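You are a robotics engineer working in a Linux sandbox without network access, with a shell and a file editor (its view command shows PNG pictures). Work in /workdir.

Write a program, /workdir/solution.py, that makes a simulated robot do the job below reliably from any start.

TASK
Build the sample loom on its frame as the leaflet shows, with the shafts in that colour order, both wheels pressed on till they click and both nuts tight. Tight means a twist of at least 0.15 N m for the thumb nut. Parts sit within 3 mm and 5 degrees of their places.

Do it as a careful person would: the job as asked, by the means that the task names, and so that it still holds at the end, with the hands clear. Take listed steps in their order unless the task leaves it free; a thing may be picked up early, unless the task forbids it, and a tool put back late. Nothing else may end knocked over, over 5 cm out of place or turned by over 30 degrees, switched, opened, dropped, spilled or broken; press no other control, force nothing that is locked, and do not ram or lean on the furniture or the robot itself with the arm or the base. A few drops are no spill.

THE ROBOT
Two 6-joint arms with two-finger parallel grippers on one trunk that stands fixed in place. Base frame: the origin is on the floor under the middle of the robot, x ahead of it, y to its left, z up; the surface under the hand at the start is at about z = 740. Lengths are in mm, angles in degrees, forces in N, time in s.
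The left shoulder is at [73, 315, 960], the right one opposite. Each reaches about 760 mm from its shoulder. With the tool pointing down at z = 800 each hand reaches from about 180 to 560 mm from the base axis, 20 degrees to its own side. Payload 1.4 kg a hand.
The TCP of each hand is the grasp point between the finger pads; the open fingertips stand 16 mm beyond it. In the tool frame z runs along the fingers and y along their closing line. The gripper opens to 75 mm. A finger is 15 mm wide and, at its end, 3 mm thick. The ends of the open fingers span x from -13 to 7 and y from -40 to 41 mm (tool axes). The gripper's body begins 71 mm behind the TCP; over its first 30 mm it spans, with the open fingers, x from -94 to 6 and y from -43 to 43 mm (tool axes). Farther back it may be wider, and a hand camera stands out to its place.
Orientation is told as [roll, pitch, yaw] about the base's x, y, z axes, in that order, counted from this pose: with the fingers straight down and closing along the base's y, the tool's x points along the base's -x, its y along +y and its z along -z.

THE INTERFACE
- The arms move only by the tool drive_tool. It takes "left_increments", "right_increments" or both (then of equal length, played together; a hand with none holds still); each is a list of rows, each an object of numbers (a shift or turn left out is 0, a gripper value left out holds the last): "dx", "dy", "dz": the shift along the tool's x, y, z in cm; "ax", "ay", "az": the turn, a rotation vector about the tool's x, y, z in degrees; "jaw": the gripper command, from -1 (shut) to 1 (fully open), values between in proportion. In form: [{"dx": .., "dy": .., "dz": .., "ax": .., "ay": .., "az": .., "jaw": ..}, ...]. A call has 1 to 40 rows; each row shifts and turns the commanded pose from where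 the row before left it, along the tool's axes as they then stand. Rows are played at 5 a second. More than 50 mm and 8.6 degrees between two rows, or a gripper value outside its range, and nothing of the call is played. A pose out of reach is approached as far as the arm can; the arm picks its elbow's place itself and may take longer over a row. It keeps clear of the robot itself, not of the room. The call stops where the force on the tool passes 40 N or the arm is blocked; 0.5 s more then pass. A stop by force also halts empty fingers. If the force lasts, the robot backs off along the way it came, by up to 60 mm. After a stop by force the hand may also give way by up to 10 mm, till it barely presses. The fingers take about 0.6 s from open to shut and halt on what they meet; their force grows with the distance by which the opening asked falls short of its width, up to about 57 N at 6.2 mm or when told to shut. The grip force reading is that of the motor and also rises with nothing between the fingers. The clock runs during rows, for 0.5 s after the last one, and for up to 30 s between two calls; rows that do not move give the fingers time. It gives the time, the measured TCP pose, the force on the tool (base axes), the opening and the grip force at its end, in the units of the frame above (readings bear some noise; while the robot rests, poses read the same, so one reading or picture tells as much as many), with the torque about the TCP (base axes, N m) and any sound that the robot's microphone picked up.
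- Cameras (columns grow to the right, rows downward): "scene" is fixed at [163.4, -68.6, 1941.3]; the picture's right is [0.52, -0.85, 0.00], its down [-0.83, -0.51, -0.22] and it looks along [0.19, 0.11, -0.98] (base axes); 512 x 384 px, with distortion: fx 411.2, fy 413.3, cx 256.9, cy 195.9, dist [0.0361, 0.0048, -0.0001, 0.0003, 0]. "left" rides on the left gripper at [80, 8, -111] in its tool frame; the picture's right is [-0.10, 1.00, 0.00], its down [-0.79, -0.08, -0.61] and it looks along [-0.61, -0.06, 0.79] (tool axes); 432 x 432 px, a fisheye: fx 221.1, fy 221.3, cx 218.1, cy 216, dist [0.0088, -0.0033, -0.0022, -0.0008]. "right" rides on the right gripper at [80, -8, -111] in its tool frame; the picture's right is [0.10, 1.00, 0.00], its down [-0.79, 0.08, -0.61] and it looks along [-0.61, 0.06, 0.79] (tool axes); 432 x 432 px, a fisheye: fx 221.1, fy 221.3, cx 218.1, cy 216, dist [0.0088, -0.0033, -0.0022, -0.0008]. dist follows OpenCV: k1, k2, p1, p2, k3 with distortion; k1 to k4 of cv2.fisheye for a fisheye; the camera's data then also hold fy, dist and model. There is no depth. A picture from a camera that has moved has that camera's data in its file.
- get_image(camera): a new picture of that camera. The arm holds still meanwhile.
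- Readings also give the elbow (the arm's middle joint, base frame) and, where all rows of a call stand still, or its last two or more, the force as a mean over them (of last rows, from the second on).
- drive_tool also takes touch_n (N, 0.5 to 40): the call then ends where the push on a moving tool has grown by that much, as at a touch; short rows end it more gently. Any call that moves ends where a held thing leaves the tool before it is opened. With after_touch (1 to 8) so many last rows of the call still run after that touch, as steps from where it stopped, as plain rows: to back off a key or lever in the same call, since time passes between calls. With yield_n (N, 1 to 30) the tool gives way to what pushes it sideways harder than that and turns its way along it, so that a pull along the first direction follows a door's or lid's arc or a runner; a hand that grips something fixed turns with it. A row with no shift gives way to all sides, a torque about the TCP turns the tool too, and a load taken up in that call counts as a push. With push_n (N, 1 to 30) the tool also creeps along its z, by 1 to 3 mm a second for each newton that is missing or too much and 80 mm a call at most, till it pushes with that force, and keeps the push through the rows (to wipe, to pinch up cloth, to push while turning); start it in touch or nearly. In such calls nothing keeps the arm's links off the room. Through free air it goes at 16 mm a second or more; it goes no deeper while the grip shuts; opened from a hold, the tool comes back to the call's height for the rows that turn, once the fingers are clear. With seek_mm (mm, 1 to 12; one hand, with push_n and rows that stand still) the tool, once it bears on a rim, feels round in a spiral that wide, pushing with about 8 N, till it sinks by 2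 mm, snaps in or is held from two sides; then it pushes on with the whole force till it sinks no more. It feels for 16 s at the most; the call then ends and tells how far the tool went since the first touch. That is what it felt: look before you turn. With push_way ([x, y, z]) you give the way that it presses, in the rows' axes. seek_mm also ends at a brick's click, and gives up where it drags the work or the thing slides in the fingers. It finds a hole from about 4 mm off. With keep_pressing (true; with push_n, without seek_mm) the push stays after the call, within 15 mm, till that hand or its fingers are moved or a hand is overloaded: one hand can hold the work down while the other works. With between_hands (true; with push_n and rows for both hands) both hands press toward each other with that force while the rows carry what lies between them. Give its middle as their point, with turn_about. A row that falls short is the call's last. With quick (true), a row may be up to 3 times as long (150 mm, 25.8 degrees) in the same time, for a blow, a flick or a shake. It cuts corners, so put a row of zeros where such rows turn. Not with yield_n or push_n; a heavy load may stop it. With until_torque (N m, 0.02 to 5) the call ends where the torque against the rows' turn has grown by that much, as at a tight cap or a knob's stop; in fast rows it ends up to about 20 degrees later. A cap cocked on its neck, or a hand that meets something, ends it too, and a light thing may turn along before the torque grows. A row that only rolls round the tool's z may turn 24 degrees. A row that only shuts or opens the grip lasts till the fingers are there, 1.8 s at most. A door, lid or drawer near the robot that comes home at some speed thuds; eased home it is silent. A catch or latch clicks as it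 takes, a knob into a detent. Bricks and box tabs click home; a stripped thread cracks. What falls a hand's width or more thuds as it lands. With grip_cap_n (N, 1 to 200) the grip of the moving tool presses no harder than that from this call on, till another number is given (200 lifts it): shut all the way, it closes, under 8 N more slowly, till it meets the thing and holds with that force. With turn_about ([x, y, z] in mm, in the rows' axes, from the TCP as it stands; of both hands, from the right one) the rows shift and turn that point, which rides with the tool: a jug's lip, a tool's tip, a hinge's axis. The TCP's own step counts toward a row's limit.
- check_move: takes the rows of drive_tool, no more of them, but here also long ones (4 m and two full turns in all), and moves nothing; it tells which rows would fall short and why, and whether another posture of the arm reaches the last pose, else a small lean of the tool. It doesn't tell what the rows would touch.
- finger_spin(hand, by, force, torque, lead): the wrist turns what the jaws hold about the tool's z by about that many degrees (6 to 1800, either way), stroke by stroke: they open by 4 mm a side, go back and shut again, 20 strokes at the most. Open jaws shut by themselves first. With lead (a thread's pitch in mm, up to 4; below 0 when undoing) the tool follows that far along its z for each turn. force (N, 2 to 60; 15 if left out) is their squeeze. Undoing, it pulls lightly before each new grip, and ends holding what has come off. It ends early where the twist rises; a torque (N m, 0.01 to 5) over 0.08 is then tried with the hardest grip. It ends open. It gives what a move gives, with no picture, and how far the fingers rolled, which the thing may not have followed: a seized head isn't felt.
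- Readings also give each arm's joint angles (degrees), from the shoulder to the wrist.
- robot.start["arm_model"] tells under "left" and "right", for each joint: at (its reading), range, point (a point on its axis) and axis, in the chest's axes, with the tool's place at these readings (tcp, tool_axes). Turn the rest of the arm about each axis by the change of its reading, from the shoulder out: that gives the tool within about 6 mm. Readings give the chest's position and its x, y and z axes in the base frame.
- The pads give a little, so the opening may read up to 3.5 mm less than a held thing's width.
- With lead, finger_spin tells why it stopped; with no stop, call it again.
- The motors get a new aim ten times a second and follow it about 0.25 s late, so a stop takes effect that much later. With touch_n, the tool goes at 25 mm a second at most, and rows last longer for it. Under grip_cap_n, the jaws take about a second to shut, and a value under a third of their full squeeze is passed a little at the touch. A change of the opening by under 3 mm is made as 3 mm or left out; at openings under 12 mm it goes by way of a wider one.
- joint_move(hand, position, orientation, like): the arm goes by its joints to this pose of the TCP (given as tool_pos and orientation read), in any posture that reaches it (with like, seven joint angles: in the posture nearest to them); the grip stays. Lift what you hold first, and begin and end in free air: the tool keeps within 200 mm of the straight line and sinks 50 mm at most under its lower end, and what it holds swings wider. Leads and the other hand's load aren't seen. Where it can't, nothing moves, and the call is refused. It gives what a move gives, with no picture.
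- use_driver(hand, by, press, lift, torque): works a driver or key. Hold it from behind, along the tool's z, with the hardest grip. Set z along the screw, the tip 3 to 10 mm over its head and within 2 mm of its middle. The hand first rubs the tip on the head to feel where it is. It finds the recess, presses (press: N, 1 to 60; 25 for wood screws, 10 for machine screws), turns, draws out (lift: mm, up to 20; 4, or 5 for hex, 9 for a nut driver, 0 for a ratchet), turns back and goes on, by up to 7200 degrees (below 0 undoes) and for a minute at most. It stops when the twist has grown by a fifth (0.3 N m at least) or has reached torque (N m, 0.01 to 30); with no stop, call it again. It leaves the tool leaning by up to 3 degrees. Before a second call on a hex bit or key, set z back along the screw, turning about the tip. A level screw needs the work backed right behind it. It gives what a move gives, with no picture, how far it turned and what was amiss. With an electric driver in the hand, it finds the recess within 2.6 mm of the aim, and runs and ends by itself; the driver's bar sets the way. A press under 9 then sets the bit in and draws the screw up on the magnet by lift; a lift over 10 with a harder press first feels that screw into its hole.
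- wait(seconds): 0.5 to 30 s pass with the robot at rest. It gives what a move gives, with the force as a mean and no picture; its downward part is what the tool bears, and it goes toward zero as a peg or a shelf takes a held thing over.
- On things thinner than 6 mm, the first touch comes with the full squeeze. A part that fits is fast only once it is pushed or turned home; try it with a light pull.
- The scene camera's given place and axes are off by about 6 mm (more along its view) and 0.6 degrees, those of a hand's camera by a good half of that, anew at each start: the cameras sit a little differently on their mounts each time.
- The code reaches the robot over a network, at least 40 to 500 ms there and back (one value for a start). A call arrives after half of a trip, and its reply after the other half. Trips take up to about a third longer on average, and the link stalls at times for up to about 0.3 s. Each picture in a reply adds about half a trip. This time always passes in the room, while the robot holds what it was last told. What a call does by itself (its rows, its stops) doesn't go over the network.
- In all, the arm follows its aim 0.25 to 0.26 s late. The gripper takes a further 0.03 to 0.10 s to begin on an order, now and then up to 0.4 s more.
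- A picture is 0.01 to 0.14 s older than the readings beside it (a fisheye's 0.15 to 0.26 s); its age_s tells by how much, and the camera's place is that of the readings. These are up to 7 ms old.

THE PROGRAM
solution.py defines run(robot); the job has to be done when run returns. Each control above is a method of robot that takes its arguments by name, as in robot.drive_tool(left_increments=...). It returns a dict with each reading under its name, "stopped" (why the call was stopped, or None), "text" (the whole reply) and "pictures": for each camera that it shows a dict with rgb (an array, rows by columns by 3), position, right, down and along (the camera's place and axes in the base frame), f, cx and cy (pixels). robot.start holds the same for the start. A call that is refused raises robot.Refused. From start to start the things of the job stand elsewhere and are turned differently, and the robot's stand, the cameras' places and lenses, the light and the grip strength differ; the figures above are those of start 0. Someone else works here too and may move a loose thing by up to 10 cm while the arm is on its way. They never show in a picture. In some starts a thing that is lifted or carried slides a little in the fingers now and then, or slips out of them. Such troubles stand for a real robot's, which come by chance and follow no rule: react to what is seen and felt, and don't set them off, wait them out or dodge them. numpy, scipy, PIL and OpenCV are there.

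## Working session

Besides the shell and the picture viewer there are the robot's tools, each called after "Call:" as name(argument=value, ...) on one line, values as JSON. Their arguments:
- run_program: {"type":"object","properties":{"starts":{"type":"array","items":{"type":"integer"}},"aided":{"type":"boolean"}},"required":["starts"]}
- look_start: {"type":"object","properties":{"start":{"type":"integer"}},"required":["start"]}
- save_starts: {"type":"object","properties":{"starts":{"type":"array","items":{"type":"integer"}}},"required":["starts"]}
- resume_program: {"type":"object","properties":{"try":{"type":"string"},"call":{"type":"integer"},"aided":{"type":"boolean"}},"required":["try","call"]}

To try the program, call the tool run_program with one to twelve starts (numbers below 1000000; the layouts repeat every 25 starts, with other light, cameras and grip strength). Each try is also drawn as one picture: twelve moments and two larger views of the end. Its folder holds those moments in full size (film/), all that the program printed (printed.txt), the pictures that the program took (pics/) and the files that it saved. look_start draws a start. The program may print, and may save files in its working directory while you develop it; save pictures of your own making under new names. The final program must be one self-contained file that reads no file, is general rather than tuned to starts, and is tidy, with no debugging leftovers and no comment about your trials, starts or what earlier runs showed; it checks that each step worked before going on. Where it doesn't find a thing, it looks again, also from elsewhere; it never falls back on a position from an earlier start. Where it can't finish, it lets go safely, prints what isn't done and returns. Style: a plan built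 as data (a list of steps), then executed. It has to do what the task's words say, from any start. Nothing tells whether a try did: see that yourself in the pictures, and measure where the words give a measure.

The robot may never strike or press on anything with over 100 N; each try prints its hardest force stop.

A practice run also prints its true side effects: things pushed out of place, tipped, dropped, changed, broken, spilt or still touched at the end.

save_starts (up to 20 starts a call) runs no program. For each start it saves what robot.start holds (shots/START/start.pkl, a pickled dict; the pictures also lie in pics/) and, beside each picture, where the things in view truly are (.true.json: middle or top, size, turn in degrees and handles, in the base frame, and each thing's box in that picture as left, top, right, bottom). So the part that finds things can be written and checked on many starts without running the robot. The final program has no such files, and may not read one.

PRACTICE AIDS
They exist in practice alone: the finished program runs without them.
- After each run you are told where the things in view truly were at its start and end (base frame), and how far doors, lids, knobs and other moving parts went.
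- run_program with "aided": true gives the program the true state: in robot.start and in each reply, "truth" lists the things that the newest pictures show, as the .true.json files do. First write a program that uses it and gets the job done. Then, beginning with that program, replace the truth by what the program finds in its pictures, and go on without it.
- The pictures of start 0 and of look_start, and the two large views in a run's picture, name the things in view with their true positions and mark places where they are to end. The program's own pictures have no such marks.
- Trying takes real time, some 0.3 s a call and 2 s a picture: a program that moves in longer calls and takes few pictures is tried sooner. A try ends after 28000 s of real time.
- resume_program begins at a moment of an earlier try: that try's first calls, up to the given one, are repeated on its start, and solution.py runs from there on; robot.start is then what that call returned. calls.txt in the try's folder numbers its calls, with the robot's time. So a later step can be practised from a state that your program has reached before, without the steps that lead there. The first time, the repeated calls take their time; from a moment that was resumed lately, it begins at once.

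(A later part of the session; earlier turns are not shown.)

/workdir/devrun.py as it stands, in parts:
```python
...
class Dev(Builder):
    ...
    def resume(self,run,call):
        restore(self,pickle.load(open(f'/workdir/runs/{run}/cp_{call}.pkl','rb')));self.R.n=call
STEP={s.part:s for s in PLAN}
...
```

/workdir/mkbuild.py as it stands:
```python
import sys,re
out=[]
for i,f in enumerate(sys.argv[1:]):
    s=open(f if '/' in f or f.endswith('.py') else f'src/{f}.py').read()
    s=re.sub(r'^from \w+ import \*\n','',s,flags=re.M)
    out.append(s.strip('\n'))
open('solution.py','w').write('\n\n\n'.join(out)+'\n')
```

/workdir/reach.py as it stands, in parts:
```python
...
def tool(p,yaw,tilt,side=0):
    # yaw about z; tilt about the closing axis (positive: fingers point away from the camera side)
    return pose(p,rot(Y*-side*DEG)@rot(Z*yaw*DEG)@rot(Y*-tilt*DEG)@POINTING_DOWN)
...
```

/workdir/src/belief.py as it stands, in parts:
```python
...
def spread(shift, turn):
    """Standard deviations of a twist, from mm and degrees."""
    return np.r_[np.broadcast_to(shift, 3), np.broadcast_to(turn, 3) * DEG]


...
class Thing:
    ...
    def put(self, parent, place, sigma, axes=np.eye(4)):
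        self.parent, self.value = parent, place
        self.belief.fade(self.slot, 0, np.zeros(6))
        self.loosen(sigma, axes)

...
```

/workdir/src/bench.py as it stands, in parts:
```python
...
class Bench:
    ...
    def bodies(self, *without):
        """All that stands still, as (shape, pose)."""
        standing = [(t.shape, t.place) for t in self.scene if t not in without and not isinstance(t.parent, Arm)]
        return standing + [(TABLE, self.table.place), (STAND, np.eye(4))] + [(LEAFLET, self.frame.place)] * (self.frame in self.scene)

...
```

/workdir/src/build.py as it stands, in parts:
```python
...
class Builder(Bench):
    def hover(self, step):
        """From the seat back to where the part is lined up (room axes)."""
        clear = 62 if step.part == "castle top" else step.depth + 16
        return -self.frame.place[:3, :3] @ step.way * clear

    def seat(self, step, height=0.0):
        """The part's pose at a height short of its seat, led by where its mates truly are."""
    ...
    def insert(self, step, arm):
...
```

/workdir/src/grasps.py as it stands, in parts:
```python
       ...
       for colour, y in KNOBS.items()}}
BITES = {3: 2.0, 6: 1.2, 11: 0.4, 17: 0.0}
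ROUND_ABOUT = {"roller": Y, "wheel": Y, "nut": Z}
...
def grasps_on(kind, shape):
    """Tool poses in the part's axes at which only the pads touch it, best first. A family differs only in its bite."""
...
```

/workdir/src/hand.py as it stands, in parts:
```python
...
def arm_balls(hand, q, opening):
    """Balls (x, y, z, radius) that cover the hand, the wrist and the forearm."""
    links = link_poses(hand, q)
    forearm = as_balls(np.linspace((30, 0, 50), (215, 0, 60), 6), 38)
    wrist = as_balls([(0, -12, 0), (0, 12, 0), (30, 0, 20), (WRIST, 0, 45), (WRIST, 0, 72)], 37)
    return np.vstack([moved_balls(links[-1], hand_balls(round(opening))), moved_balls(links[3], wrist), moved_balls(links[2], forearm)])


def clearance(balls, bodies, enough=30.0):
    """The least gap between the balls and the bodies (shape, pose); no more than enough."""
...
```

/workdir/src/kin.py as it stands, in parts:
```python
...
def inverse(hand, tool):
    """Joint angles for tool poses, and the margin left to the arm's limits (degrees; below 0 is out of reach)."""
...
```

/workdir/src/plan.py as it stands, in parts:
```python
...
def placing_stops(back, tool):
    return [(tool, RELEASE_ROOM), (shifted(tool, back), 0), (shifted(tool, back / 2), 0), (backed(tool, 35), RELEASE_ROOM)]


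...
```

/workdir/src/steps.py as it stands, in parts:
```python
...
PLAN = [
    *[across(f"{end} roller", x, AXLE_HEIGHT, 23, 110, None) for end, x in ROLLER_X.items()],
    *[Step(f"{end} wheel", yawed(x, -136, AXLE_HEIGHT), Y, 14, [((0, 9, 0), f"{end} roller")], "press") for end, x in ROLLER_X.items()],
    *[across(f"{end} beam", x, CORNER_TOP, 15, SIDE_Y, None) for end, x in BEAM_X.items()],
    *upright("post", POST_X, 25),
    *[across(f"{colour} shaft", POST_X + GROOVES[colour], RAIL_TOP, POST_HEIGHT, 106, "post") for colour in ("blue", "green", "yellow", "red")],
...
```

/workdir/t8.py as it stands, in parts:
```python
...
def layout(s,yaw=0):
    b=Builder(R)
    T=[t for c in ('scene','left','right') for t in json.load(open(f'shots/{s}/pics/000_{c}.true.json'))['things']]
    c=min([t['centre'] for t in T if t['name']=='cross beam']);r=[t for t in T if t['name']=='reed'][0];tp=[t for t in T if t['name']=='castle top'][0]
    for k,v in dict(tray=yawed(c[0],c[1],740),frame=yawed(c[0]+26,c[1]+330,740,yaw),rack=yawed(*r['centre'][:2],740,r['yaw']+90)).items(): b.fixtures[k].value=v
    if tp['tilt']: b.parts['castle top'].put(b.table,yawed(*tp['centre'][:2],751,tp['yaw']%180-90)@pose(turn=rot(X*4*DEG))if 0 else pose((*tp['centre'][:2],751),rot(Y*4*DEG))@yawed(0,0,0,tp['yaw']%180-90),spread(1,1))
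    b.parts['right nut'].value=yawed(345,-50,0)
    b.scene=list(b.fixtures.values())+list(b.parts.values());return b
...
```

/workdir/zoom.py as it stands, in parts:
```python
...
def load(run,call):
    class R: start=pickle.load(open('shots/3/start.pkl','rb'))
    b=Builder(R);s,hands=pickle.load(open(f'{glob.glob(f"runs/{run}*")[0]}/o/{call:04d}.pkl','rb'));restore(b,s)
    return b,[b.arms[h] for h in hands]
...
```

```bash
cd /workdir && sed -i 's/BITES = {3: 2.0, 6: 1.2, 11: 0.4, 17: 0.0}/BITES = {3: 1.2, 6: 0.5, 11: 0.2, 17: 0.0}/' src/grasps.py && python3 t9.py "[(0,-3,'back beam'),(0,-3,'right nut'),(11,4,'reed')]" ; python3 - <<'E'
import sys; sys.path.insert(0,'/workdir')
from t8 import *
b=layout(11,4)
for st in PLAN[:5]: b.parts[st.part].put(b.frame,st.seat,spread(1,1))
st=PLAN[5];part=b.parts[st.part];bodies=b.bodies(part);names=[t.kind for t in b.scene if t is not part]+['table','stand','leaflet']
for g in grasps_on('beam',part.shape):
    if g.tool[0,2]>0.99 and abs(abs(g.tool[1,3])-45)<5:
        for a in b.arms.values():
            S=placing_stops(b.hover(st),b.seat(st)@g.tool);Q=[inverse(a.hand,t) for t,_ in S]
            B=np.vstack([arm_balls(a.hand,q,g.width+o) for (q,_),(_,o) in zip(Q,S)]);c=[clearance(B,[x],9) for x in bodies]
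            print(a.hand,g.tool[:3,3],g.tool[:3,0],round(min(m for _,m in Q)),[(n,round(x,1)) for n,x in zip(names,c) if x<3])
E
```

```text
0 back beam
1752 grasps
   pick left 264 0
       m=12 c=-16.6 frame p=[  0. 103.  13.] z=[-0.  -0.9 -0.5] x=[ 0.   0.5 -0.9] w=22
       m=12 c=-16.6 frame p=[  0. 103.  13.] z=[ 0.  -0.9 -0.5] x=[ 0.   0.5 -0.9] w=22
   pick right 636 164
       m=36 c=6.0 tray p=[  0. -42.  22.] z=[ 0.  0. -1.] x=[0. 1. 0.] w=22
       m=36 c=6.0 tray p=[ -0. -42.  22.] z=[ 0.  0. -1.] x=[0. 1. 0.] w=22
   place left 560 0
       m=3 c=-2.5 roller p=[-8. 35.  9.] z=[0.8 0.6 0. ] x=[ 0.6 -0.8  0. ] w=18
       m=3 c=-2.5 roller p=[-8. 35.  9.] z=[0.8 0.6 0. ] x=[ 0.6 -0.8  0. ] w=18
   place right 634 0
       m=5 c=-2.9 frame p=[-2. 40.  9.] z=[0.8 0.6 0. ] x=[ 0.6 -0.8  0. ] w=18
       m=5 c=-2.9 frame p=[-2. 40.  9.] z=[0.8 0.6 0. ] x=[ 0.6 -0.8  0. ] w=18
0 right nut
94 grasps
   pick left 96 0
       m=20 c=0.5 arm p=[-7.  0. 19.] z=[ 0.5  0.  -0.9] x=[-0.9  0.  -0.5] w=26
       m=48 c=0.5 rack p=[-10.  -6.  17.] z=[ 0.7  0.4 -0.6] x=[-0.6 -0.3 -0.8] w=26
   pick right 0 0
   place left 111 28
       m=8 c=2.6 top p=[-12.   0.  17.] z=[ 0.8  0.  -0.6] x=[-0.6  0.  -0.8] w=26
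       m=33 c=2.6 top p=[-8.  8. 17.] z=[ 0.5 -0.5 -0.6] x=[-0.5  0.5 -0.8] w=26
   place right 140 98
       m=16 c=2.6 top p=[-7. -2. 20.] z=[ 0.3  0.1 -0.9] x=[-0.9 -0.2 -0.3] w=26
       m=16 c=2.6 top p=[-5. -5. 20.] z=[ 0.2  0.2 -0.9] x=[-0.7 -0.7 -0.3] w=26
11 reed
1232 grasps
   pick left 1004 936
       m=12 c=9.0 frame p=[ 0. -2. 85.] z=[ 0.  0. -1.] x=[ 0. -1.  0.] w=8
       m=32 c=9.0 frame p=[ 0.  2. 85.] z=[ 0.  0. -1.] x=[0. 1. 0.] w=8
   pick right 310 144
       m=52 c=9.0 frame p=[ 0. -1. 83.] z=[ 0.   0.8 -0.6] x=[ 0.  -0.6 -0.8] w=8
       m=34 c=9.0 frame p=[ 0. -1. 84.] z=[ 0.   0.6 -0.8] x=[ 0.  -0.8 -0.6] w=8
   place left 238 0
       m=44 c=-1.4 arm p=[ 0. 85. 89.] z=[-0.  -0.9 -0.5] x=[ 0.   0.5 -0.9] w=8
       m=44 c=-1.4 arm p=[ 0. 85. 89.] z=[ 0.  -0.9 -0.5] x=[ 0.   0.5 -0.9] w=8
   place right 512 0
       m=4 c=3.0 top p=[ 0. 39. 95.] z=[ 0.   0.3 -0.9] x=[-0.  -0.9 -0.3] w=8
       m=4 c=3.0 top p=[ 0. 39. 95.] z=[ 0.   0.3 -0.9] x=[ 0.  -0.9 -0.3] w=8
left [  1.  -47.5   9. ] [ 0. -1.  0.] -6 [('roller', np.float64(-0.3)), ('beam', np.float64(-6.1))]
right [  1.  -47.5   9. ] [ 0. -1.  0.] 1 [('roller', np.float64(-0.6)), ('roller', np.float64(1.2)), ('beam', np.float64(-24.6))]
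left [  1.  -42.5   9. ] [0. 1. 0.] -39 [('beam', np.float64(-28.0))]
right [  1.  -42.5   9. ] [0. 1. 0.] -2 [('frame', np.float64(-20.3)), ('roller', np.float64(0.9)), ('roller', np.float64(1.2)), ('beam', np.float64(-25.1)), ('wheel', np.float64(-0.5)), ('wheel', np.float64(-5.7))]
left [ 1.  42.5  9. ] [ 0. -1.  0.] 27 [('frame', np.float64(-9.9)), ('roller', np.float64(1.2)), ('beam', np.float64(-6.2))]
right [ 1.  42.5  9. ] [ 0. -1.  0.] 8 [('frame', np.float64(-9.9)), ('roller', np.float64(-1.0)), ('roller', np.float64(1.2)), ('beam', np.float64(-21.0))]
left [ 1.  47.5  9. ] [0. 1. 0.] -3 [('roller', np.float64(-0.4)), ('beam', np.float64(-5.7))]
right [ 1.  47.5  9. ] [0. 1. 0.] 2 [('roller', np.float64(-0.7)), ('roller', np.float64(1.2)), ('beam', np.float64(-24.4))]
left [ -5.  -47.5   9. ] [ 0. -1.  0.] -4 [('frame', np.float64(2.8)), ('roller', np.float64(-0.9)), ('beam', np.float64(-10.6))]
right [ -5.  -47.5   9. ] [ 0. -1.  0.] 0 [('roller', np.float64(0.5)), ('beam', np.float64(-30.5))]
left [ -5.  -42.5   9. ] [0. 1. 0.] -37 [('beam', np.float64(-31.7))]
right [ -5.  -42.5   9. ] [0. 1. 0.] -3 [('frame', np.float64(-24.9)), ('roller', np.float64(1.1)), ('beam', np.float64(-31.1)), ('wheel', np.float64(0.8)), ('wheel', np.float64(-1.0))]
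left [-5.  42.5  9. ] [ 0. -1.  0.] 26 [('frame', np.float64(-9.9)), ('beam', np.float64(-11.2))]
right [-5.  42.5  9. ] [ 0. -1.  0.] 7 [('frame', np.float64(-9.9)), ('roller', np.float64(-0.8)), ('beam', np.float64(-26.9))]
left [-5.  47.5  9. ] [0. 1. 0.] -1 [('roller', np.float64(-0.9)), ('beam', np.float64(-10.1))]
right [-5.  47.5  9. ] [0. 1. 0.] 1 [('roller', np.float64(0.3)), ('beam', np.float64(-30.3))]
left [-10.  -47.5   9. ] [ 0. -1.  0.] -2 [('frame', np.float64(2.7)), ('roller', np.float64(-1.0)), ('beam', np.float64(-14.1))]
right [-10.  -47.5   9. ] [ 0. -1.  0.] -1 [('roller', np.float64(0.0)), ('beam', np.float64(-35.5))]
left [-10.  -42.5   9. ] [0. 1. 0.] -36 [('beam', np.float64(-34.6))]
right [-10.  -42.5   9. ] [0. 1. 0.] -4 [('frame', np.float64(-27.5)), ('roller', np.float64(-0.0)), ('beam', np.float64(-36.1)), ('wheel', np.float64(-0.3))]
left [-10.   42.5   9. ] [ 0. -1.  0.] 25 [('frame', np.float64(-13.4)), ('beam', np.float64(-15.2))]
right [-10.   42.5   9. ] [ 0. -1.  0.] 6 [('frame', np.float64(-9.9)), ('roller', np.float64(-0.2)), ('beam', np.float64(-31.7))]
left [-10.   47.5   9. ] [0. 1. 0.] 0 [('roller', np.float64(-1.0)), ('beam', np.float64(-13.7))]
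right [-10.   47.5   9. ] [0. 1. 0.] 0 [('roller', np.float64(0.0)), ('beam', np.float64(-35.3))]
left [-13.  -47.5   9. ] [ 0. -1.  0.] -1 [('frame', np.float64(2.4)), ('roller', np.float64(-0.8)), ('beam', np.float64(-16.2))]
right [-13.  -47.5   9. ] [ 0. -1.  0.] -1 [('roller', np.float64(-0.5)), ('beam', np.float64(-38.4))]
left [-13.  -42.5   9. ] [0. 1. 0.] -35 [('beam', np.float64(-35.9))]
right [-13.  -42.5   9. ] [0. 1. 0.] -5 [('frame', np.float64(-28.0)), ('roller', np.float64(-0.5)), ('beam', np.float64(-39.1)), ('wheel', np.float64(-0.8))]
left [-13.   42.5   9. ] [ 0. -1.  0.] 25 [('frame', np.float64(-15.5)), ('beam', np.float64(-17.4))]
right [-13.   42.5   9. ] [ 0. -1.  0.] 6 [('frame', np.float64(-9.9)), ('roller', np.float64(0.0)), ('beam', np.float64(-34.6))]
left [-13.   47.5   9. ] [0. 1. 0.] 1 [('frame', np.float64(1.9)), ('roller', np.float64(-0.8)), ('beam', np.float64(-15.9))]
right [-13.   47.5   9. ] [0. 1. 0.] -1 [('roller', np.float64(-0.5)), ('beam', np.float64(-38.2))]
```

```bash
cd /workdir && python3 - <<'E'
import json,numpy as np
for s in range(25):
    T=[t for c in ('scene','left','right') for t in json.load(open(f'shots/{s}/pics/000_{c}.true.json'))['things']]
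    c=min([t['centre'] for t in T if t['name']=='cross beam'],default=None);r=[t for t in T if t['name']=='reed']
    N={tuple(t['centre']) for t in T if 'nut' in t['name']};Wh={tuple(t['centre']) for t in T if 'wheel' in t['name']};tp={(*t['centre'],t['yaw'],t['tilt']) for t in T if t['name']=='castle top' and t['tilt']}
    print(s,'tray',c and c[:2],'rack',r[0]['centre'][:2] if r else None,r[0]['yaw']+90 if r else '','nuts',*N,'W',*[w[:2] for w in Wh],*tp)
print({t['name'] for t in T})
E
```

```text
0 tray [406.0, -330.0] rack [294.0, 327.0] 0.0 nuts W (315.0, 187.0)
1 tray [456.0, -380.0] rack [355.0, 294.0] -3.0 nuts W (369.0, 154.0)
2 tray [456.0, -430.0] rack [333.0, 222.0] -2.0 nuts W (348.0, 81.0)
3 tray [404.0, -445.0] rack [284.0, 240.0] -1.0 nuts W (303.0, 100.0)
4 tray [356.0, -430.0] rack [224.0, 228.0] -1.0 nuts W (242.0, 87.0)
5 tray [406.0, -430.0] rack [283.0, 224.0] 1.0 nuts W (307.0, 85.0) (670.0, -429.0, 756.0, 177.0, 4)
6 tray [406.0, -380.0] rack [282.0, 279.0] 0.0 nuts W (304.0, 139.0)
7 tray [406.0, -480.0] rack [271.0, 166.0] 1.0 nuts W (294.0, 26.0)
8 tray [406.0, -380.0] rack [281.0, 267.0] 1.0 nuts W (304.0, 127.0)
9 tray [406.0, -480.0] rack [294.0, 177.0] 1.0 nuts W (318.0, 38.0) (676.0, -442.0, 756.0, 178.0, 4)
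10 tray [356.0, -330.0] rack [244.0, 327.0] 0.0 nuts W (265.0, 187.0)
11 tray [456.0, -480.0] rack [342.0, 174.0] -1.0 nuts W (362.0, 34.0)
12 tray [406.0, -530.0] rack [283.0, 128.0] 2.0 nuts W (310.0, -11.0)
13 tray [452.0, -469.0] rack [343.0, 180.0] -2.0 nuts (521.0, 34.0, 756.0) W (359.0, 39.0)
14 tray [456.0, -380.0] rack [328.0, 274.0] -2.0 nuts W (343.0, 134.0)
15 tray [456.0, -480.0] rack [329.0, 184.0] 1.0 nuts W (352.0, 45.0)
16 tray [406.0, -480.0] rack [282.0, 192.0] -3.0 nuts W (296.0, 51.0)
17 tray [453.0, -437.0] rack [362.0, 210.0] 0.0 nuts W (384.0, 70.0)
18 tray [356.0, -430.0] rack [244.0, 227.0] 0.0 nuts W (265.0, 87.0)
19 tray [356.0, -380.0] rack [237.0, 290.0] -3.0 nuts W (251.0, 149.0) (631.0, -352.0, 757.0, 166.0, 5)
20 tray [406.0, -430.0] rack [285.0, 217.0] 1.0 nuts W (310.0, 77.0)
21 tray [406.0, -480.0] rack [292.0, 172.0] 0.0 nuts W (314.0, 32.0) (670.0, -460.0, 756.0, -5.0, 4)
22 tray [406.0, -330.0] rack [289.0, 315.0] 0.0 nuts W (310.0, 175.0)
23 tray [456.0, -430.0] rack [339.0, 220.0] 0.0 nuts W (360.0, 80.0)
24 tray [356.0, -480.0] rack [238.0, 171.0] -2.0 nuts W (256.0, 30.0)
{'heddle shaft', 'ratchet wheel', 'beater arm', 'apron roller', 'castle top', 'cross beam', 'reed', 'castle post', 'beater cap'}
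```

```bash
cd /workdir; ls; wc -l src/*.py devrun.py d*.py; cat mk.sh; cat rep.py
```

```text
a1.py
a2.py
a3.py
a4.py
ba.pkl
ba.py
cam.py
d1.py
d2.py
d3.py
dev.py
devrun.py
dims.json
dims2.json
e1.py
e2.py
fit.pkl
fitdims.py
mk.sh
mkbuild.py
ortho.py
ov.py
pics
plot.py
pm.py
reach.py
rep.py
runs
sfm.py
sheet.py
shots
solution.py
src
start0
t1.py
t10.py
t11.py
t2.py
t3.py
t4.py
t5.py
t6.py
t7.py
t8.py
t9.py
v
zoom.py
zoom2.py
   89 src/arm.py
  151 src/belief.py
  161 src/bench.py
  216 src/build.py
   55 src/geo.py
   55 src/grasps.py
   82 src/hand.py
   55 src/kin.py
   95 src/kit.py
  186 src/plan.py
   56 src/search.py
  124 src/shapes.py
   32 src/steps.py
  117 src/track.py
  125 src/vis.py
   78 devrun.py
    9 d1.py
   20 d2.py
   24 d3.py
   17 dev.py
   78 devrun.py
 1825 total
python3 mkbuild.py geo kin shapes vis kit belief track hand search arm grasps plan bench steps build "$@"
def rep(f,*pairs):
    p=f if '.' in f else f'src/{f}.py';s=open(p).read()
    for a,b in zip(pairs[::2],pairs[1::2]):
        assert s.count(a)==1,(f,a,s.count(a))
        s=s.replace(a,b)
    open(p,'w').write(s)
def between(f,a,b,new):
    p=f if '.' in f else f'src/{f}.py';s=open(p).read();i=s.index(a);j=s.index(b,i) if b else len(s);open(p,'w').write(s[:i]+new+s[j:])
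```

```bash
cd /workdir; cat src/geo.py src/kin.py src/shapes.py
```

```text
import cv2
import numpy as np
from scipy.spatial.transform import Rotation

# ---------------------------------------------------------------- rigid poses (mm, radians inside)
DEG = np.pi / 180
X, Y, Z = np.eye(3)
POINTING_DOWN = np.diag([-1.0, 1.0, -1.0])


def rot(vector):
    return cv2.Rodrigues(np.asarray(vector, float))[0]


def rotvec(matrix):
    return Rotation.from_matrix(matrix).as_rotvec()


def pose(position=(0, 0, 0), turn=None):
    out = np.eye(4)
    out[:3, 3] = position
    if turn is not None:
        out[:3, :3] = turn
    return out


def yawed(x, y, z, degrees=0.0):
    return pose((x, y, z), rot(Z * degrees * DEG))


def inv(t):
    return pose(-t[:3, :3].T @ t[:3, 3], t[:3, :3].T)


def apply(t, points):
    return np.asarray(points, float) @ t[:3, :3].T + t[:3, 3]


def nudged(t, twist):
    """The pose t, shifted and turned along its own axes."""
    return t @ pose(twist[:3], rot(twist[3:]))


def offset(a, b):
    """The twist that nudges pose a onto pose b."""
    d = inv(a) @ b
    return np.r_[d[:3, 3], rotvec(d[:3, :3])]


def shifted(t, shift):
    return pose(shift) @ t


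def unit(v):
    return v / (np.linalg.norm(v, axis=-1, keepdims=True) + 1e-12)
from geo import *

# ---------------------------------------------------------------- the arms' kinematics
SIDE = {"left": -1, "right": 1}
JOINT_MIN = np.array([-148, -88, 2, -88, 2, -118]) * DEG
JOINT_MAX = np.array([173, 118, 175, 88, 178, 118]) * DEG
SHOULDER_OUT, UPPER_ARM, FOREARM, WRIST = 20.0, 264.0, (245.0, 60.0), 74.0
FLANGE_TO_TOOL = pose((166.3, 0, -44), [[0, 0, 1], [0, 1, 0], [-1, 0, 0]])
TOOL_TO_FLANGE = inv(FLANGE_TO_TOOL)


def arm_base(hand):
    return np.array([60.0, -300.0 * SIDE[hand], 960.0])


def link_poses(hand, q):
    """The pose of each link, at its joint, and last that of the tool."""
    s = SIDE[hand]
    steps = [(arm_base(hand), Z * s * q[0]), (X * SHOULDER_OUT, Y * q[1]), (Z * UPPER_ARM, Y * (q[2] - np.pi / 2)),
             (X * FOREARM[0] + Z * FOREARM[1], Y * q[3]), (X * WRIST, Z * s * (np.pi / 2 - q[4])), (X * 0, X * s * q[5])]
    links = [np.eye(4)]
    for position, turn in steps:
        links.append(links[-1] @ pose(position, rot(turn)))
    return links[1:] + [links[-1] @ FLANGE_TO_TOOL]


def forward(hand, q):
    return link_poses(hand, q)[-1]


def jacobian(hand, q):
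    """The tool's shift and turn, in base axes, for each joint."""
    *links, tool = link_poses(hand, q)
    s = SIDE[hand]
    axes = np.array([link[:3, :3] @ a for link, a in zip(links, (Z * s, Y, Y, Y, -Z * s, X * s))])
    return np.c_[np.cross(axes, tool[:3, 3] - np.array([link[:3, 3] for link in links])), axes].T


def inverse(hand, tool):
    """Joint angles for tool poses, and the margin left to the arm's limits (degrees; below 0 is out of reach)."""
    s = SIDE[hand]
    flange = tool @ TOOL_TO_FLANGE
    x, y, z = np.moveaxis(flange[..., :3, 3] - arm_base(hand), -1, 0)
    heading = np.arctan2(y, x)
    cos, sin = np.cos(heading)[..., None], np.sin(heading)[..., None]
    ahead, across = cos * flange[..., 0, :] + sin * flange[..., 1, :], cos * flange[..., 1, :] - sin * flange[..., 0, :]
    pitch, swing = np.arctan2(-flange[..., 2, 0], ahead[..., 0]), np.arcsin(np.clip(across[..., 0], -1, 1))
    roll = np.arctan2(-across[..., 2], across[..., 1])
    out, up = np.hypot(x, y) - SHOULDER_OUT - WRIST * np.cos(pitch), z + WRIST * np.sin(pitch)
    span, fore = np.hypot(out, up), np.hypot(*FOREARM)
    bend = np.arccos(np.clip((span ** 2 - UPPER_ARM ** 2 - fore ** 2) / (2 * UPPER_ARM * fore), -1, 1))
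    shoulder = np.arctan2(out, up) - np.arctan2(fore * np.sin(bend), UPPER_ARM + fore * np.cos(bend))
    elbow = bend + np.arctan2(FOREARM[1], FOREARM[0])
    q = np.stack([s * heading, shoulder, elbow, pitch + np.pi / 2 - shoulder - elbow, np.pi / 2 - s * swing, s * roll], -1)
    return q, np.minimum(np.minimum(q - JOINT_MIN, JOINT_MAX - q).min(-1) / DEG, (UPPER_ARM + fore - span) / 2)
from geo import *

# ---------------------------------------------------------------- solids made of boxes and cylinders
COLOURS = {
    "table": (88, 125, 98), "wood": (225, 175, 110), "tray": (195, 165, 120), "peg": (240, 205, 150),
    "dark": (105, 65, 52), "cloth": (228, 215, 195), "steel": (165, 158, 150), "black": (48, 43, 42),
    "brass": (205, 150, 35), "hole": (45, 28, 15), "red": (190, 55, 48), "yellow": (225, 170, 40),
    "green": (62, 140, 65), "blue": (55, 90, 160), "wires": (110, 95, 70),
}
MATERIALS = list(COLOURS)


def box(material, x, y, z):
    return MATERIALS.index(material), -1, np.sort(np.array([x, y, z], float), 1).T


def rod(material, axis, centre, radius, span):
    """A cylinder along an axis; centre gives the two other coordinates."""
    limits = [(c - radius, c + radius) for c in centre]
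    limits.insert(axis, span)
    return MATERIALS.index(material), axis, np.sort(np.array(limits, float), 1).T


def both(half):
    return -half, half


class Shape:
    def __init__(self, solids, spacing=5.0):
        self.material = np.array([s[0] for s in solids])
        self.axis = np.array([s[1] for s in solids])
        self.lo = np.array([s[2][0] for s in solids])
        self.hi = np.array([s[2][1] for s in solids])
        self.spacing = spacing
        self.edges = self._fixed_edges()
        self.bounds = np.array([self.lo.min(0), self.hi.max(0)])
        skin = self.points(self.outline(np.array([900.0, 1, 1])))
        self.skin = skin[np.unique(np.round(skin / 7), axis=0, return_index=True)[1]]

    def _along(self, length):
        n = max(1, int(round(length / self.spacing)), 2 if length > 5 else 1)
        return (np.arange(n) + 0.5) / n

    def _material_at(self, points):
        u = (points[:, None] - self.lo) / (self.hi - self.lo) * 2 - 1
        inside = (np.abs(u) < 1).all(2)
        across = np.arange(3) != self.axis[:, None]
        inside &= (self.axis < 0) | ((u * u * across).sum(2) < 1)
        return np.where(inside.any(1), self.material[inside.argmax(1)], -1)

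    def _fixed_edges(self):
        """Samples (solid, place within its box, tangent) of the edges that show on the surface."""
        rows = []
        for k, (axis, size) in enumerate(zip(self.axis, self.hi - self.lo)):
            for a in range(3) if axis < 0 else [axis]:
                ea, eb, ec = np.roll(np.eye(3), -a, 0)
                if axis < 0:
                    rows += [np.r_[k, s * ea + i * eb + j * ec, ea, eb]
                             for s in self._along(size[a]) for i in (0, 1) for j in (0, 1) if size[a] > 2.5]
                    continue
                n = max(10, int(np.pi * (size @ eb) / self.spacing * 1.3))
                for angle in np.arange(n) * 2 * np.pi / n:
                    out = np.cos(angle) * eb + np.sin(angle) * ec
                    rows += [np.r_[k, end * ea + (eb + ec + out) / 2, np.cross(ea, out), out] for end in (0, 1)]
        rows = np.array(rows)
        points = self.points(rows)
        u, v = rows[:, 7:10] * 0.08, np.cross(rows[:, 4:7], rows[:, 7:10]) * 0.08
        a, b, c, d = (self._material_at(points + i * u + j * v) for i, j in ((1, 1), (1, -1), (-1, -1), (-1, 1)))
        keep = ~((a == b) & (c == d) | (a == d) & (b == c)) & (np.min([a, b, c, d], 0) < 0)
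        _, first = np.unique(np.round(points[keep] / 0.7), axis=0, return_index=True)
        return rows[keep][np.sort(first), :7]

    def points(self, rows):
        k = rows[:, 0].astype(int)
        return self.lo[k] + rows[:, 1:4] * (self.hi[k] - self.lo[k])

    def outline(self, eye):
        """Edge samples as seen from a point: the fixed ones and the cylinders' flanks."""
        rows = [self.edges]
        for k in np.flatnonzero((self.axis >= 0) & (self.material != MATERIALS.index("hole"))):
            size, ea = self.hi[k] - self.lo[k], np.eye(3)[self.axis[k]]
            to_eye = (eye - (self.lo[k] + self.hi[k]) / 2) * (1 - ea)
            ratio = size[self.axis[k] - 1] / 2 / (np.linalg.norm(to_eye) + 1e-9)
            if ratio < 0.9:
                s = self._along(size @ ea)[:, None]
                for side in both(np.sqrt(1 - ratio ** 2)):
                    out = ratio * unit(to_eye) + side * np.cross(ea, unit(to_eye))
                    rows.append(np.c_[np.full(len(s), k), s * ea + (1 - ea + out) / 2, np.tile(ea, (len(s), 1))])
        return np.vstack(rows)

    def distance(self, points):
        """From each point to the surface (below 0 inside)."""
        d = np.abs(points[:, None] - (self.lo + self.hi) / 2) - (self.hi - self.lo) / 2
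        for k in np.flatnonzero(self.axis >= 0):
            across, radius = np.arange(3) != self.axis[k], (self.hi[k] - self.lo[k])[self.axis[k] - 1] / 2
            d[:, k, across] = np.c_[np.linalg.norm(d[:, k, across] + radius, axis=1) - radius, np.full(len(d), -1e3)]
        return (np.linalg.norm(np.maximum(d, 0), axis=2) + np.minimum(d.max(2), 0)).min(1)

    def cast(self, eye, rays):
        """The rays that hit, and for each its distance, material and surface normal."""
        recip = 1 / np.where(np.abs(rays) < 1e-9, 1e-9, rays)
        a, b = (self.lo.min(0) - eye) * recip, (self.hi.max(0) - eye) * recip
        some = np.flatnonzero(np.maximum(np.minimum(a, b).max(1), 0) < np.maximum(a, b).min(1))
        rays, recip = rays[some], recip[some].T[:, :, None].astype(np.float32)
        a = (self.lo - eye).T[:, None].astype(np.float32) * recip
        b = (self.hi - eye).T[:, None].astype(np.float32) * recip
        enter, leave = np.minimum(a, b), np.maximum(a, b)
        for k in np.flatnonzero(self.axis >= 0):
            across = np.arange(3) != self.axis[k]
            d, o = rays[:, across], (eye - (self.lo[k] + self.hi[k]) / 2)[across]
            dd, od = (d * d).sum(1) + 1e-12, d @ o
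            square = od * od - dd * (o @ o - ((self.hi[k] - self.lo[k])[across][0] / 2) ** 2)
            half = np.where(square > 0, np.sqrt(np.abs(square)), -1.0)
            enter[across, :, k], leave[across, :, k] = (-od - half) / dd, (-od + half) / dd
        near = enter.max(0)
        near[(near > leave.min(0)) | (near < 0)] = np.inf
        k = near.argmin(1)
        hit = np.flatnonzero(np.isfinite(near[np.arange(len(k)), k]))
        k, rays = k[hit], rays[hit]
        distance, face = near[hit, k], enter[:, hit, k].argmax(0)
        normal = -np.eye(3)[face] * np.sign(rays)
        radial = (eye + rays * distance[:, None] - (self.lo[k] + self.hi[k]) / 2) * (np.arange(3) != self.axis[k, None])
        flank = (self.axis[k] >= 0) & (face != self.axis[k])
        return some[hit], distance, self.material[k], np.where(flank[:, None], unit(radial), normal)
```

```bash
cd /workdir; cat src/kit.py
```

```text
from shapes import *

# ---------------------------------------------------------------- the kit (x to the back of the loom, y to its left)
RAIL_TOP, CORNER_TOP, AXLE_HEIGHT, SIDE_Y = 75.2, 100.3, 58.0, 113.0
ROLLER_X, BEAM_X = {"front": -112.0, "back": 108.0}, {"front": -149.0, "back": 149.0}
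POST_X, ARM_X = 18.0, -70.0
POST_HEIGHT, ARM_HEIGHT, TENON = 145.0, 95.0, 24.0
GROOVES = {"red": -27.0, "yellow": -9.0, "green": 9.0, "blue": 27.0}
KNOBS = {"red": 66.0, "yellow": 22.0, "green": -22.0, "blue": -66.0}


def gaps_left(span, cuts):
    """The pieces of a span that remain between the cuts."""
    return np.reshape(sorted([*span, *np.ravel(cuts)]), (-1, 2))


def frame_solids():
    mortises = [ARM_X + np.array(both(7.5)), POST_X + np.array(both(25.5))]
    slots = [x + np.array(both(6.5)) for x in ROLLER_X.values()]
    solids = [box("wood", x, both(101), (4, 25)) for x in ((-89.8, -30.2), (40.5, 100))]
    for s in both(1):
        y, z = (s * 101, s * 125), (52, RAIL_TOP)
        solids += [box("wood", both(160), y, (4, 52))] + [box("wood", x, y, z) for x in gaps_left(both(160), mortises + slots)]
        for x in mortises:
            solids += [box("wood", x, s * wall, z) for wall in gaps_left((101, 125), (108.5, 117.5))]
            solids += [box("hole", x, (s * 108.5, s * 117.5), (52, RAIL_TOP - 0.1))]
        for e in both(1):
            solids += [box("wood", (e * 138, e * 160), y, (RAIL_TOP, CORNER_TOP)),
                       rod("peg", 2, (e * BEAM_X["back"], s * SIDE_Y), 3.8, (CORNER_TOP, CORNER_TOP + 14))]
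    return solids


def tray_floor(x, y):
    return ([box("tray", x, y, (0, 8))] + [box("tray", rim, y, (8, 12)) for rim in ((x[0], x[0] + 6), (x[1] - 6, x[1]))]
            + [box("tray", x, rim, (8, 12)) for rim in ((y[0], y[0] + 6), (y[1] - 6, y[1]))])


def tray_solids():
    cradles = gaps_left((-135.5, -35.5), (-122, -108, -62, -48))
    return (tray_floor((-146.3, 238.3), both(150)) + [box("tray", x, (s * 105, s * 121), (8, 30)) for x in cradles for s in both(1)]
            + [box("tray", (131, 226), (s * 87, s * 99), (8, 18)) for s in both(1)])


def rack_solids():
    combs = [box("tray", (-17, 185), (s * 80, s * 100), (8, 38)) for s in both(1)]
    return tray_floor((-27, 303), (-167.3, 123.4)) + combs + [box("tray", (213, 279), (-95, 106), (8, 35.3))]


def grooved(material, half, height, grooves, tenon):
    ribs = gaps_left(both(half), [x + np.array(both(4.5)) for x in grooves])
    return ([box(material, both(half), (-4, 12), (0, height)), box(material, both(tenon), both(4), (-TENON, 0))]
            + [box(material, x, (-12, -4), (0, height)) for x in ribs])


def sash(material, height):
    return ([box(material, both(4), both(108), z) for z in ((0, 13), (height - 13, height))]
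            + [box(material, both(4), (s * 96, s * 108), (13, height - 13)) for s in both(1)]
            + [box("wires", both(0.3), both(96), (13, height - 13))])


def holes(y, radius, height):
    return [rod("hole", 2, (0, at), radius, (-0.1, height + 0.1)) for at in both(y)]


def kit_shapes():
    solids = {
        "frame": frame_solids(), "tray": tray_solids(), "rack": rack_solids(),
        "roller": [rod("cloth", 1, (0, 0), 15.3, both(87)), rod("wood", 1, (0, 0), 13.7, both(100.3)),
                   rod("steel", 1, (0, 0), 5.7, (-126.5, 127)), rod("steel", 1, (0, 0), 4.6, (-140, -126.5))],
        "wheel": [rod("black", 1, (0, 0), 23.6, both(9)), rod("hole", 1, (0, 0), 4.8, both(9.1))],
        "beam": [box("wood", both(11), both(125), (0, 18))] + holes(SIDE_Y, 4.4, 18),
        "post": grooved("wood", 44, POST_HEIGHT, GROOVES.values(), 25) + [rod("steel", 2, (0, 0), 2.8, (POST_HEIGHT, 168.5))],
        "top": [box("wood", (s * 38, s * 51), both(128), (0, 12)) for s in both(1)]
        + [box("wood", both(38), (s * 89, s * 128), (0, 12)) for s in both(1)] + holes(SIDE_Y, 3.8, 12),
        "nut": [rod("brass", 2, (0, 0), 13, (0, 11)), rod("hole", 2, (0, 0), 3.3, (-0.1, 11.1))],
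        "arm": grooved("dark", 13, ARM_HEIGHT, [0], 7) + [rod("peg", 2, (0, 4), 3.3, (ARM_HEIGHT, 107.5))],
        "reed": sash("black", 93),
        "cap": [box("dark", both(12), both(128), (0, 18)), box("dark", both(6.8), both(38), (18, 34))] + holes(117, 4.1, 18)}
    for colour, y in KNOBS.items():
        solids[colour] = sash(colour, 100) + [box(colour, both(4), (y - 8, y + 8), (100, 164)),
                                              box(colour, both(6.3), (y - 12, y + 12), (164, 188))]
    return {kind: Shape(parts) for kind, parts in solids.items()}


# How the kit is packed: each part's kind, its holder and its pose there.
PACKING = {
    "front roller": ("roller", "tray", yawed(-115, 0, 27)), "back roller": ("roller", "tray", yawed(-55, 0, 27)),
    "front beam": ("beam", "tray", yawed(0, 0, 8)), "back beam": ("beam", "tray", yawed(52, 0, 8)),
    "beater cap": ("cap", "tray", yawed(105, 0, 8)), "castle top": ("top", "tray", yawed(178, 0, 18)),
    "reed": ("reed", "rack", yawed(0, 0, 12)),
    **{colour + " shaft": (colour, "rack", yawed(42 * (i + 1), 0, 12)) for i, colour in enumerate(GROOVES)},
    "left post": ("post", "rack", yawed(246, 88, 36)), "right post": ("post", "rack", yawed(246, -77, 36, 180)),
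    "left beater arm": ("arm", "rack", yawed(246, 33, 36)), "right beater arm": ("arm", "rack", yawed(246, -22, 36, 180)),
    "front wheel": ("wheel", "rack", yawed(21, -140, 32)), "back wheel": ("wheel", "rack", yawed(101, -140, 32)),
    "left nut": ("nut", "rack", yawed(180, -140, 10)), "right nut": ("nut", "rack", yawed(280, -140, 8))}
```

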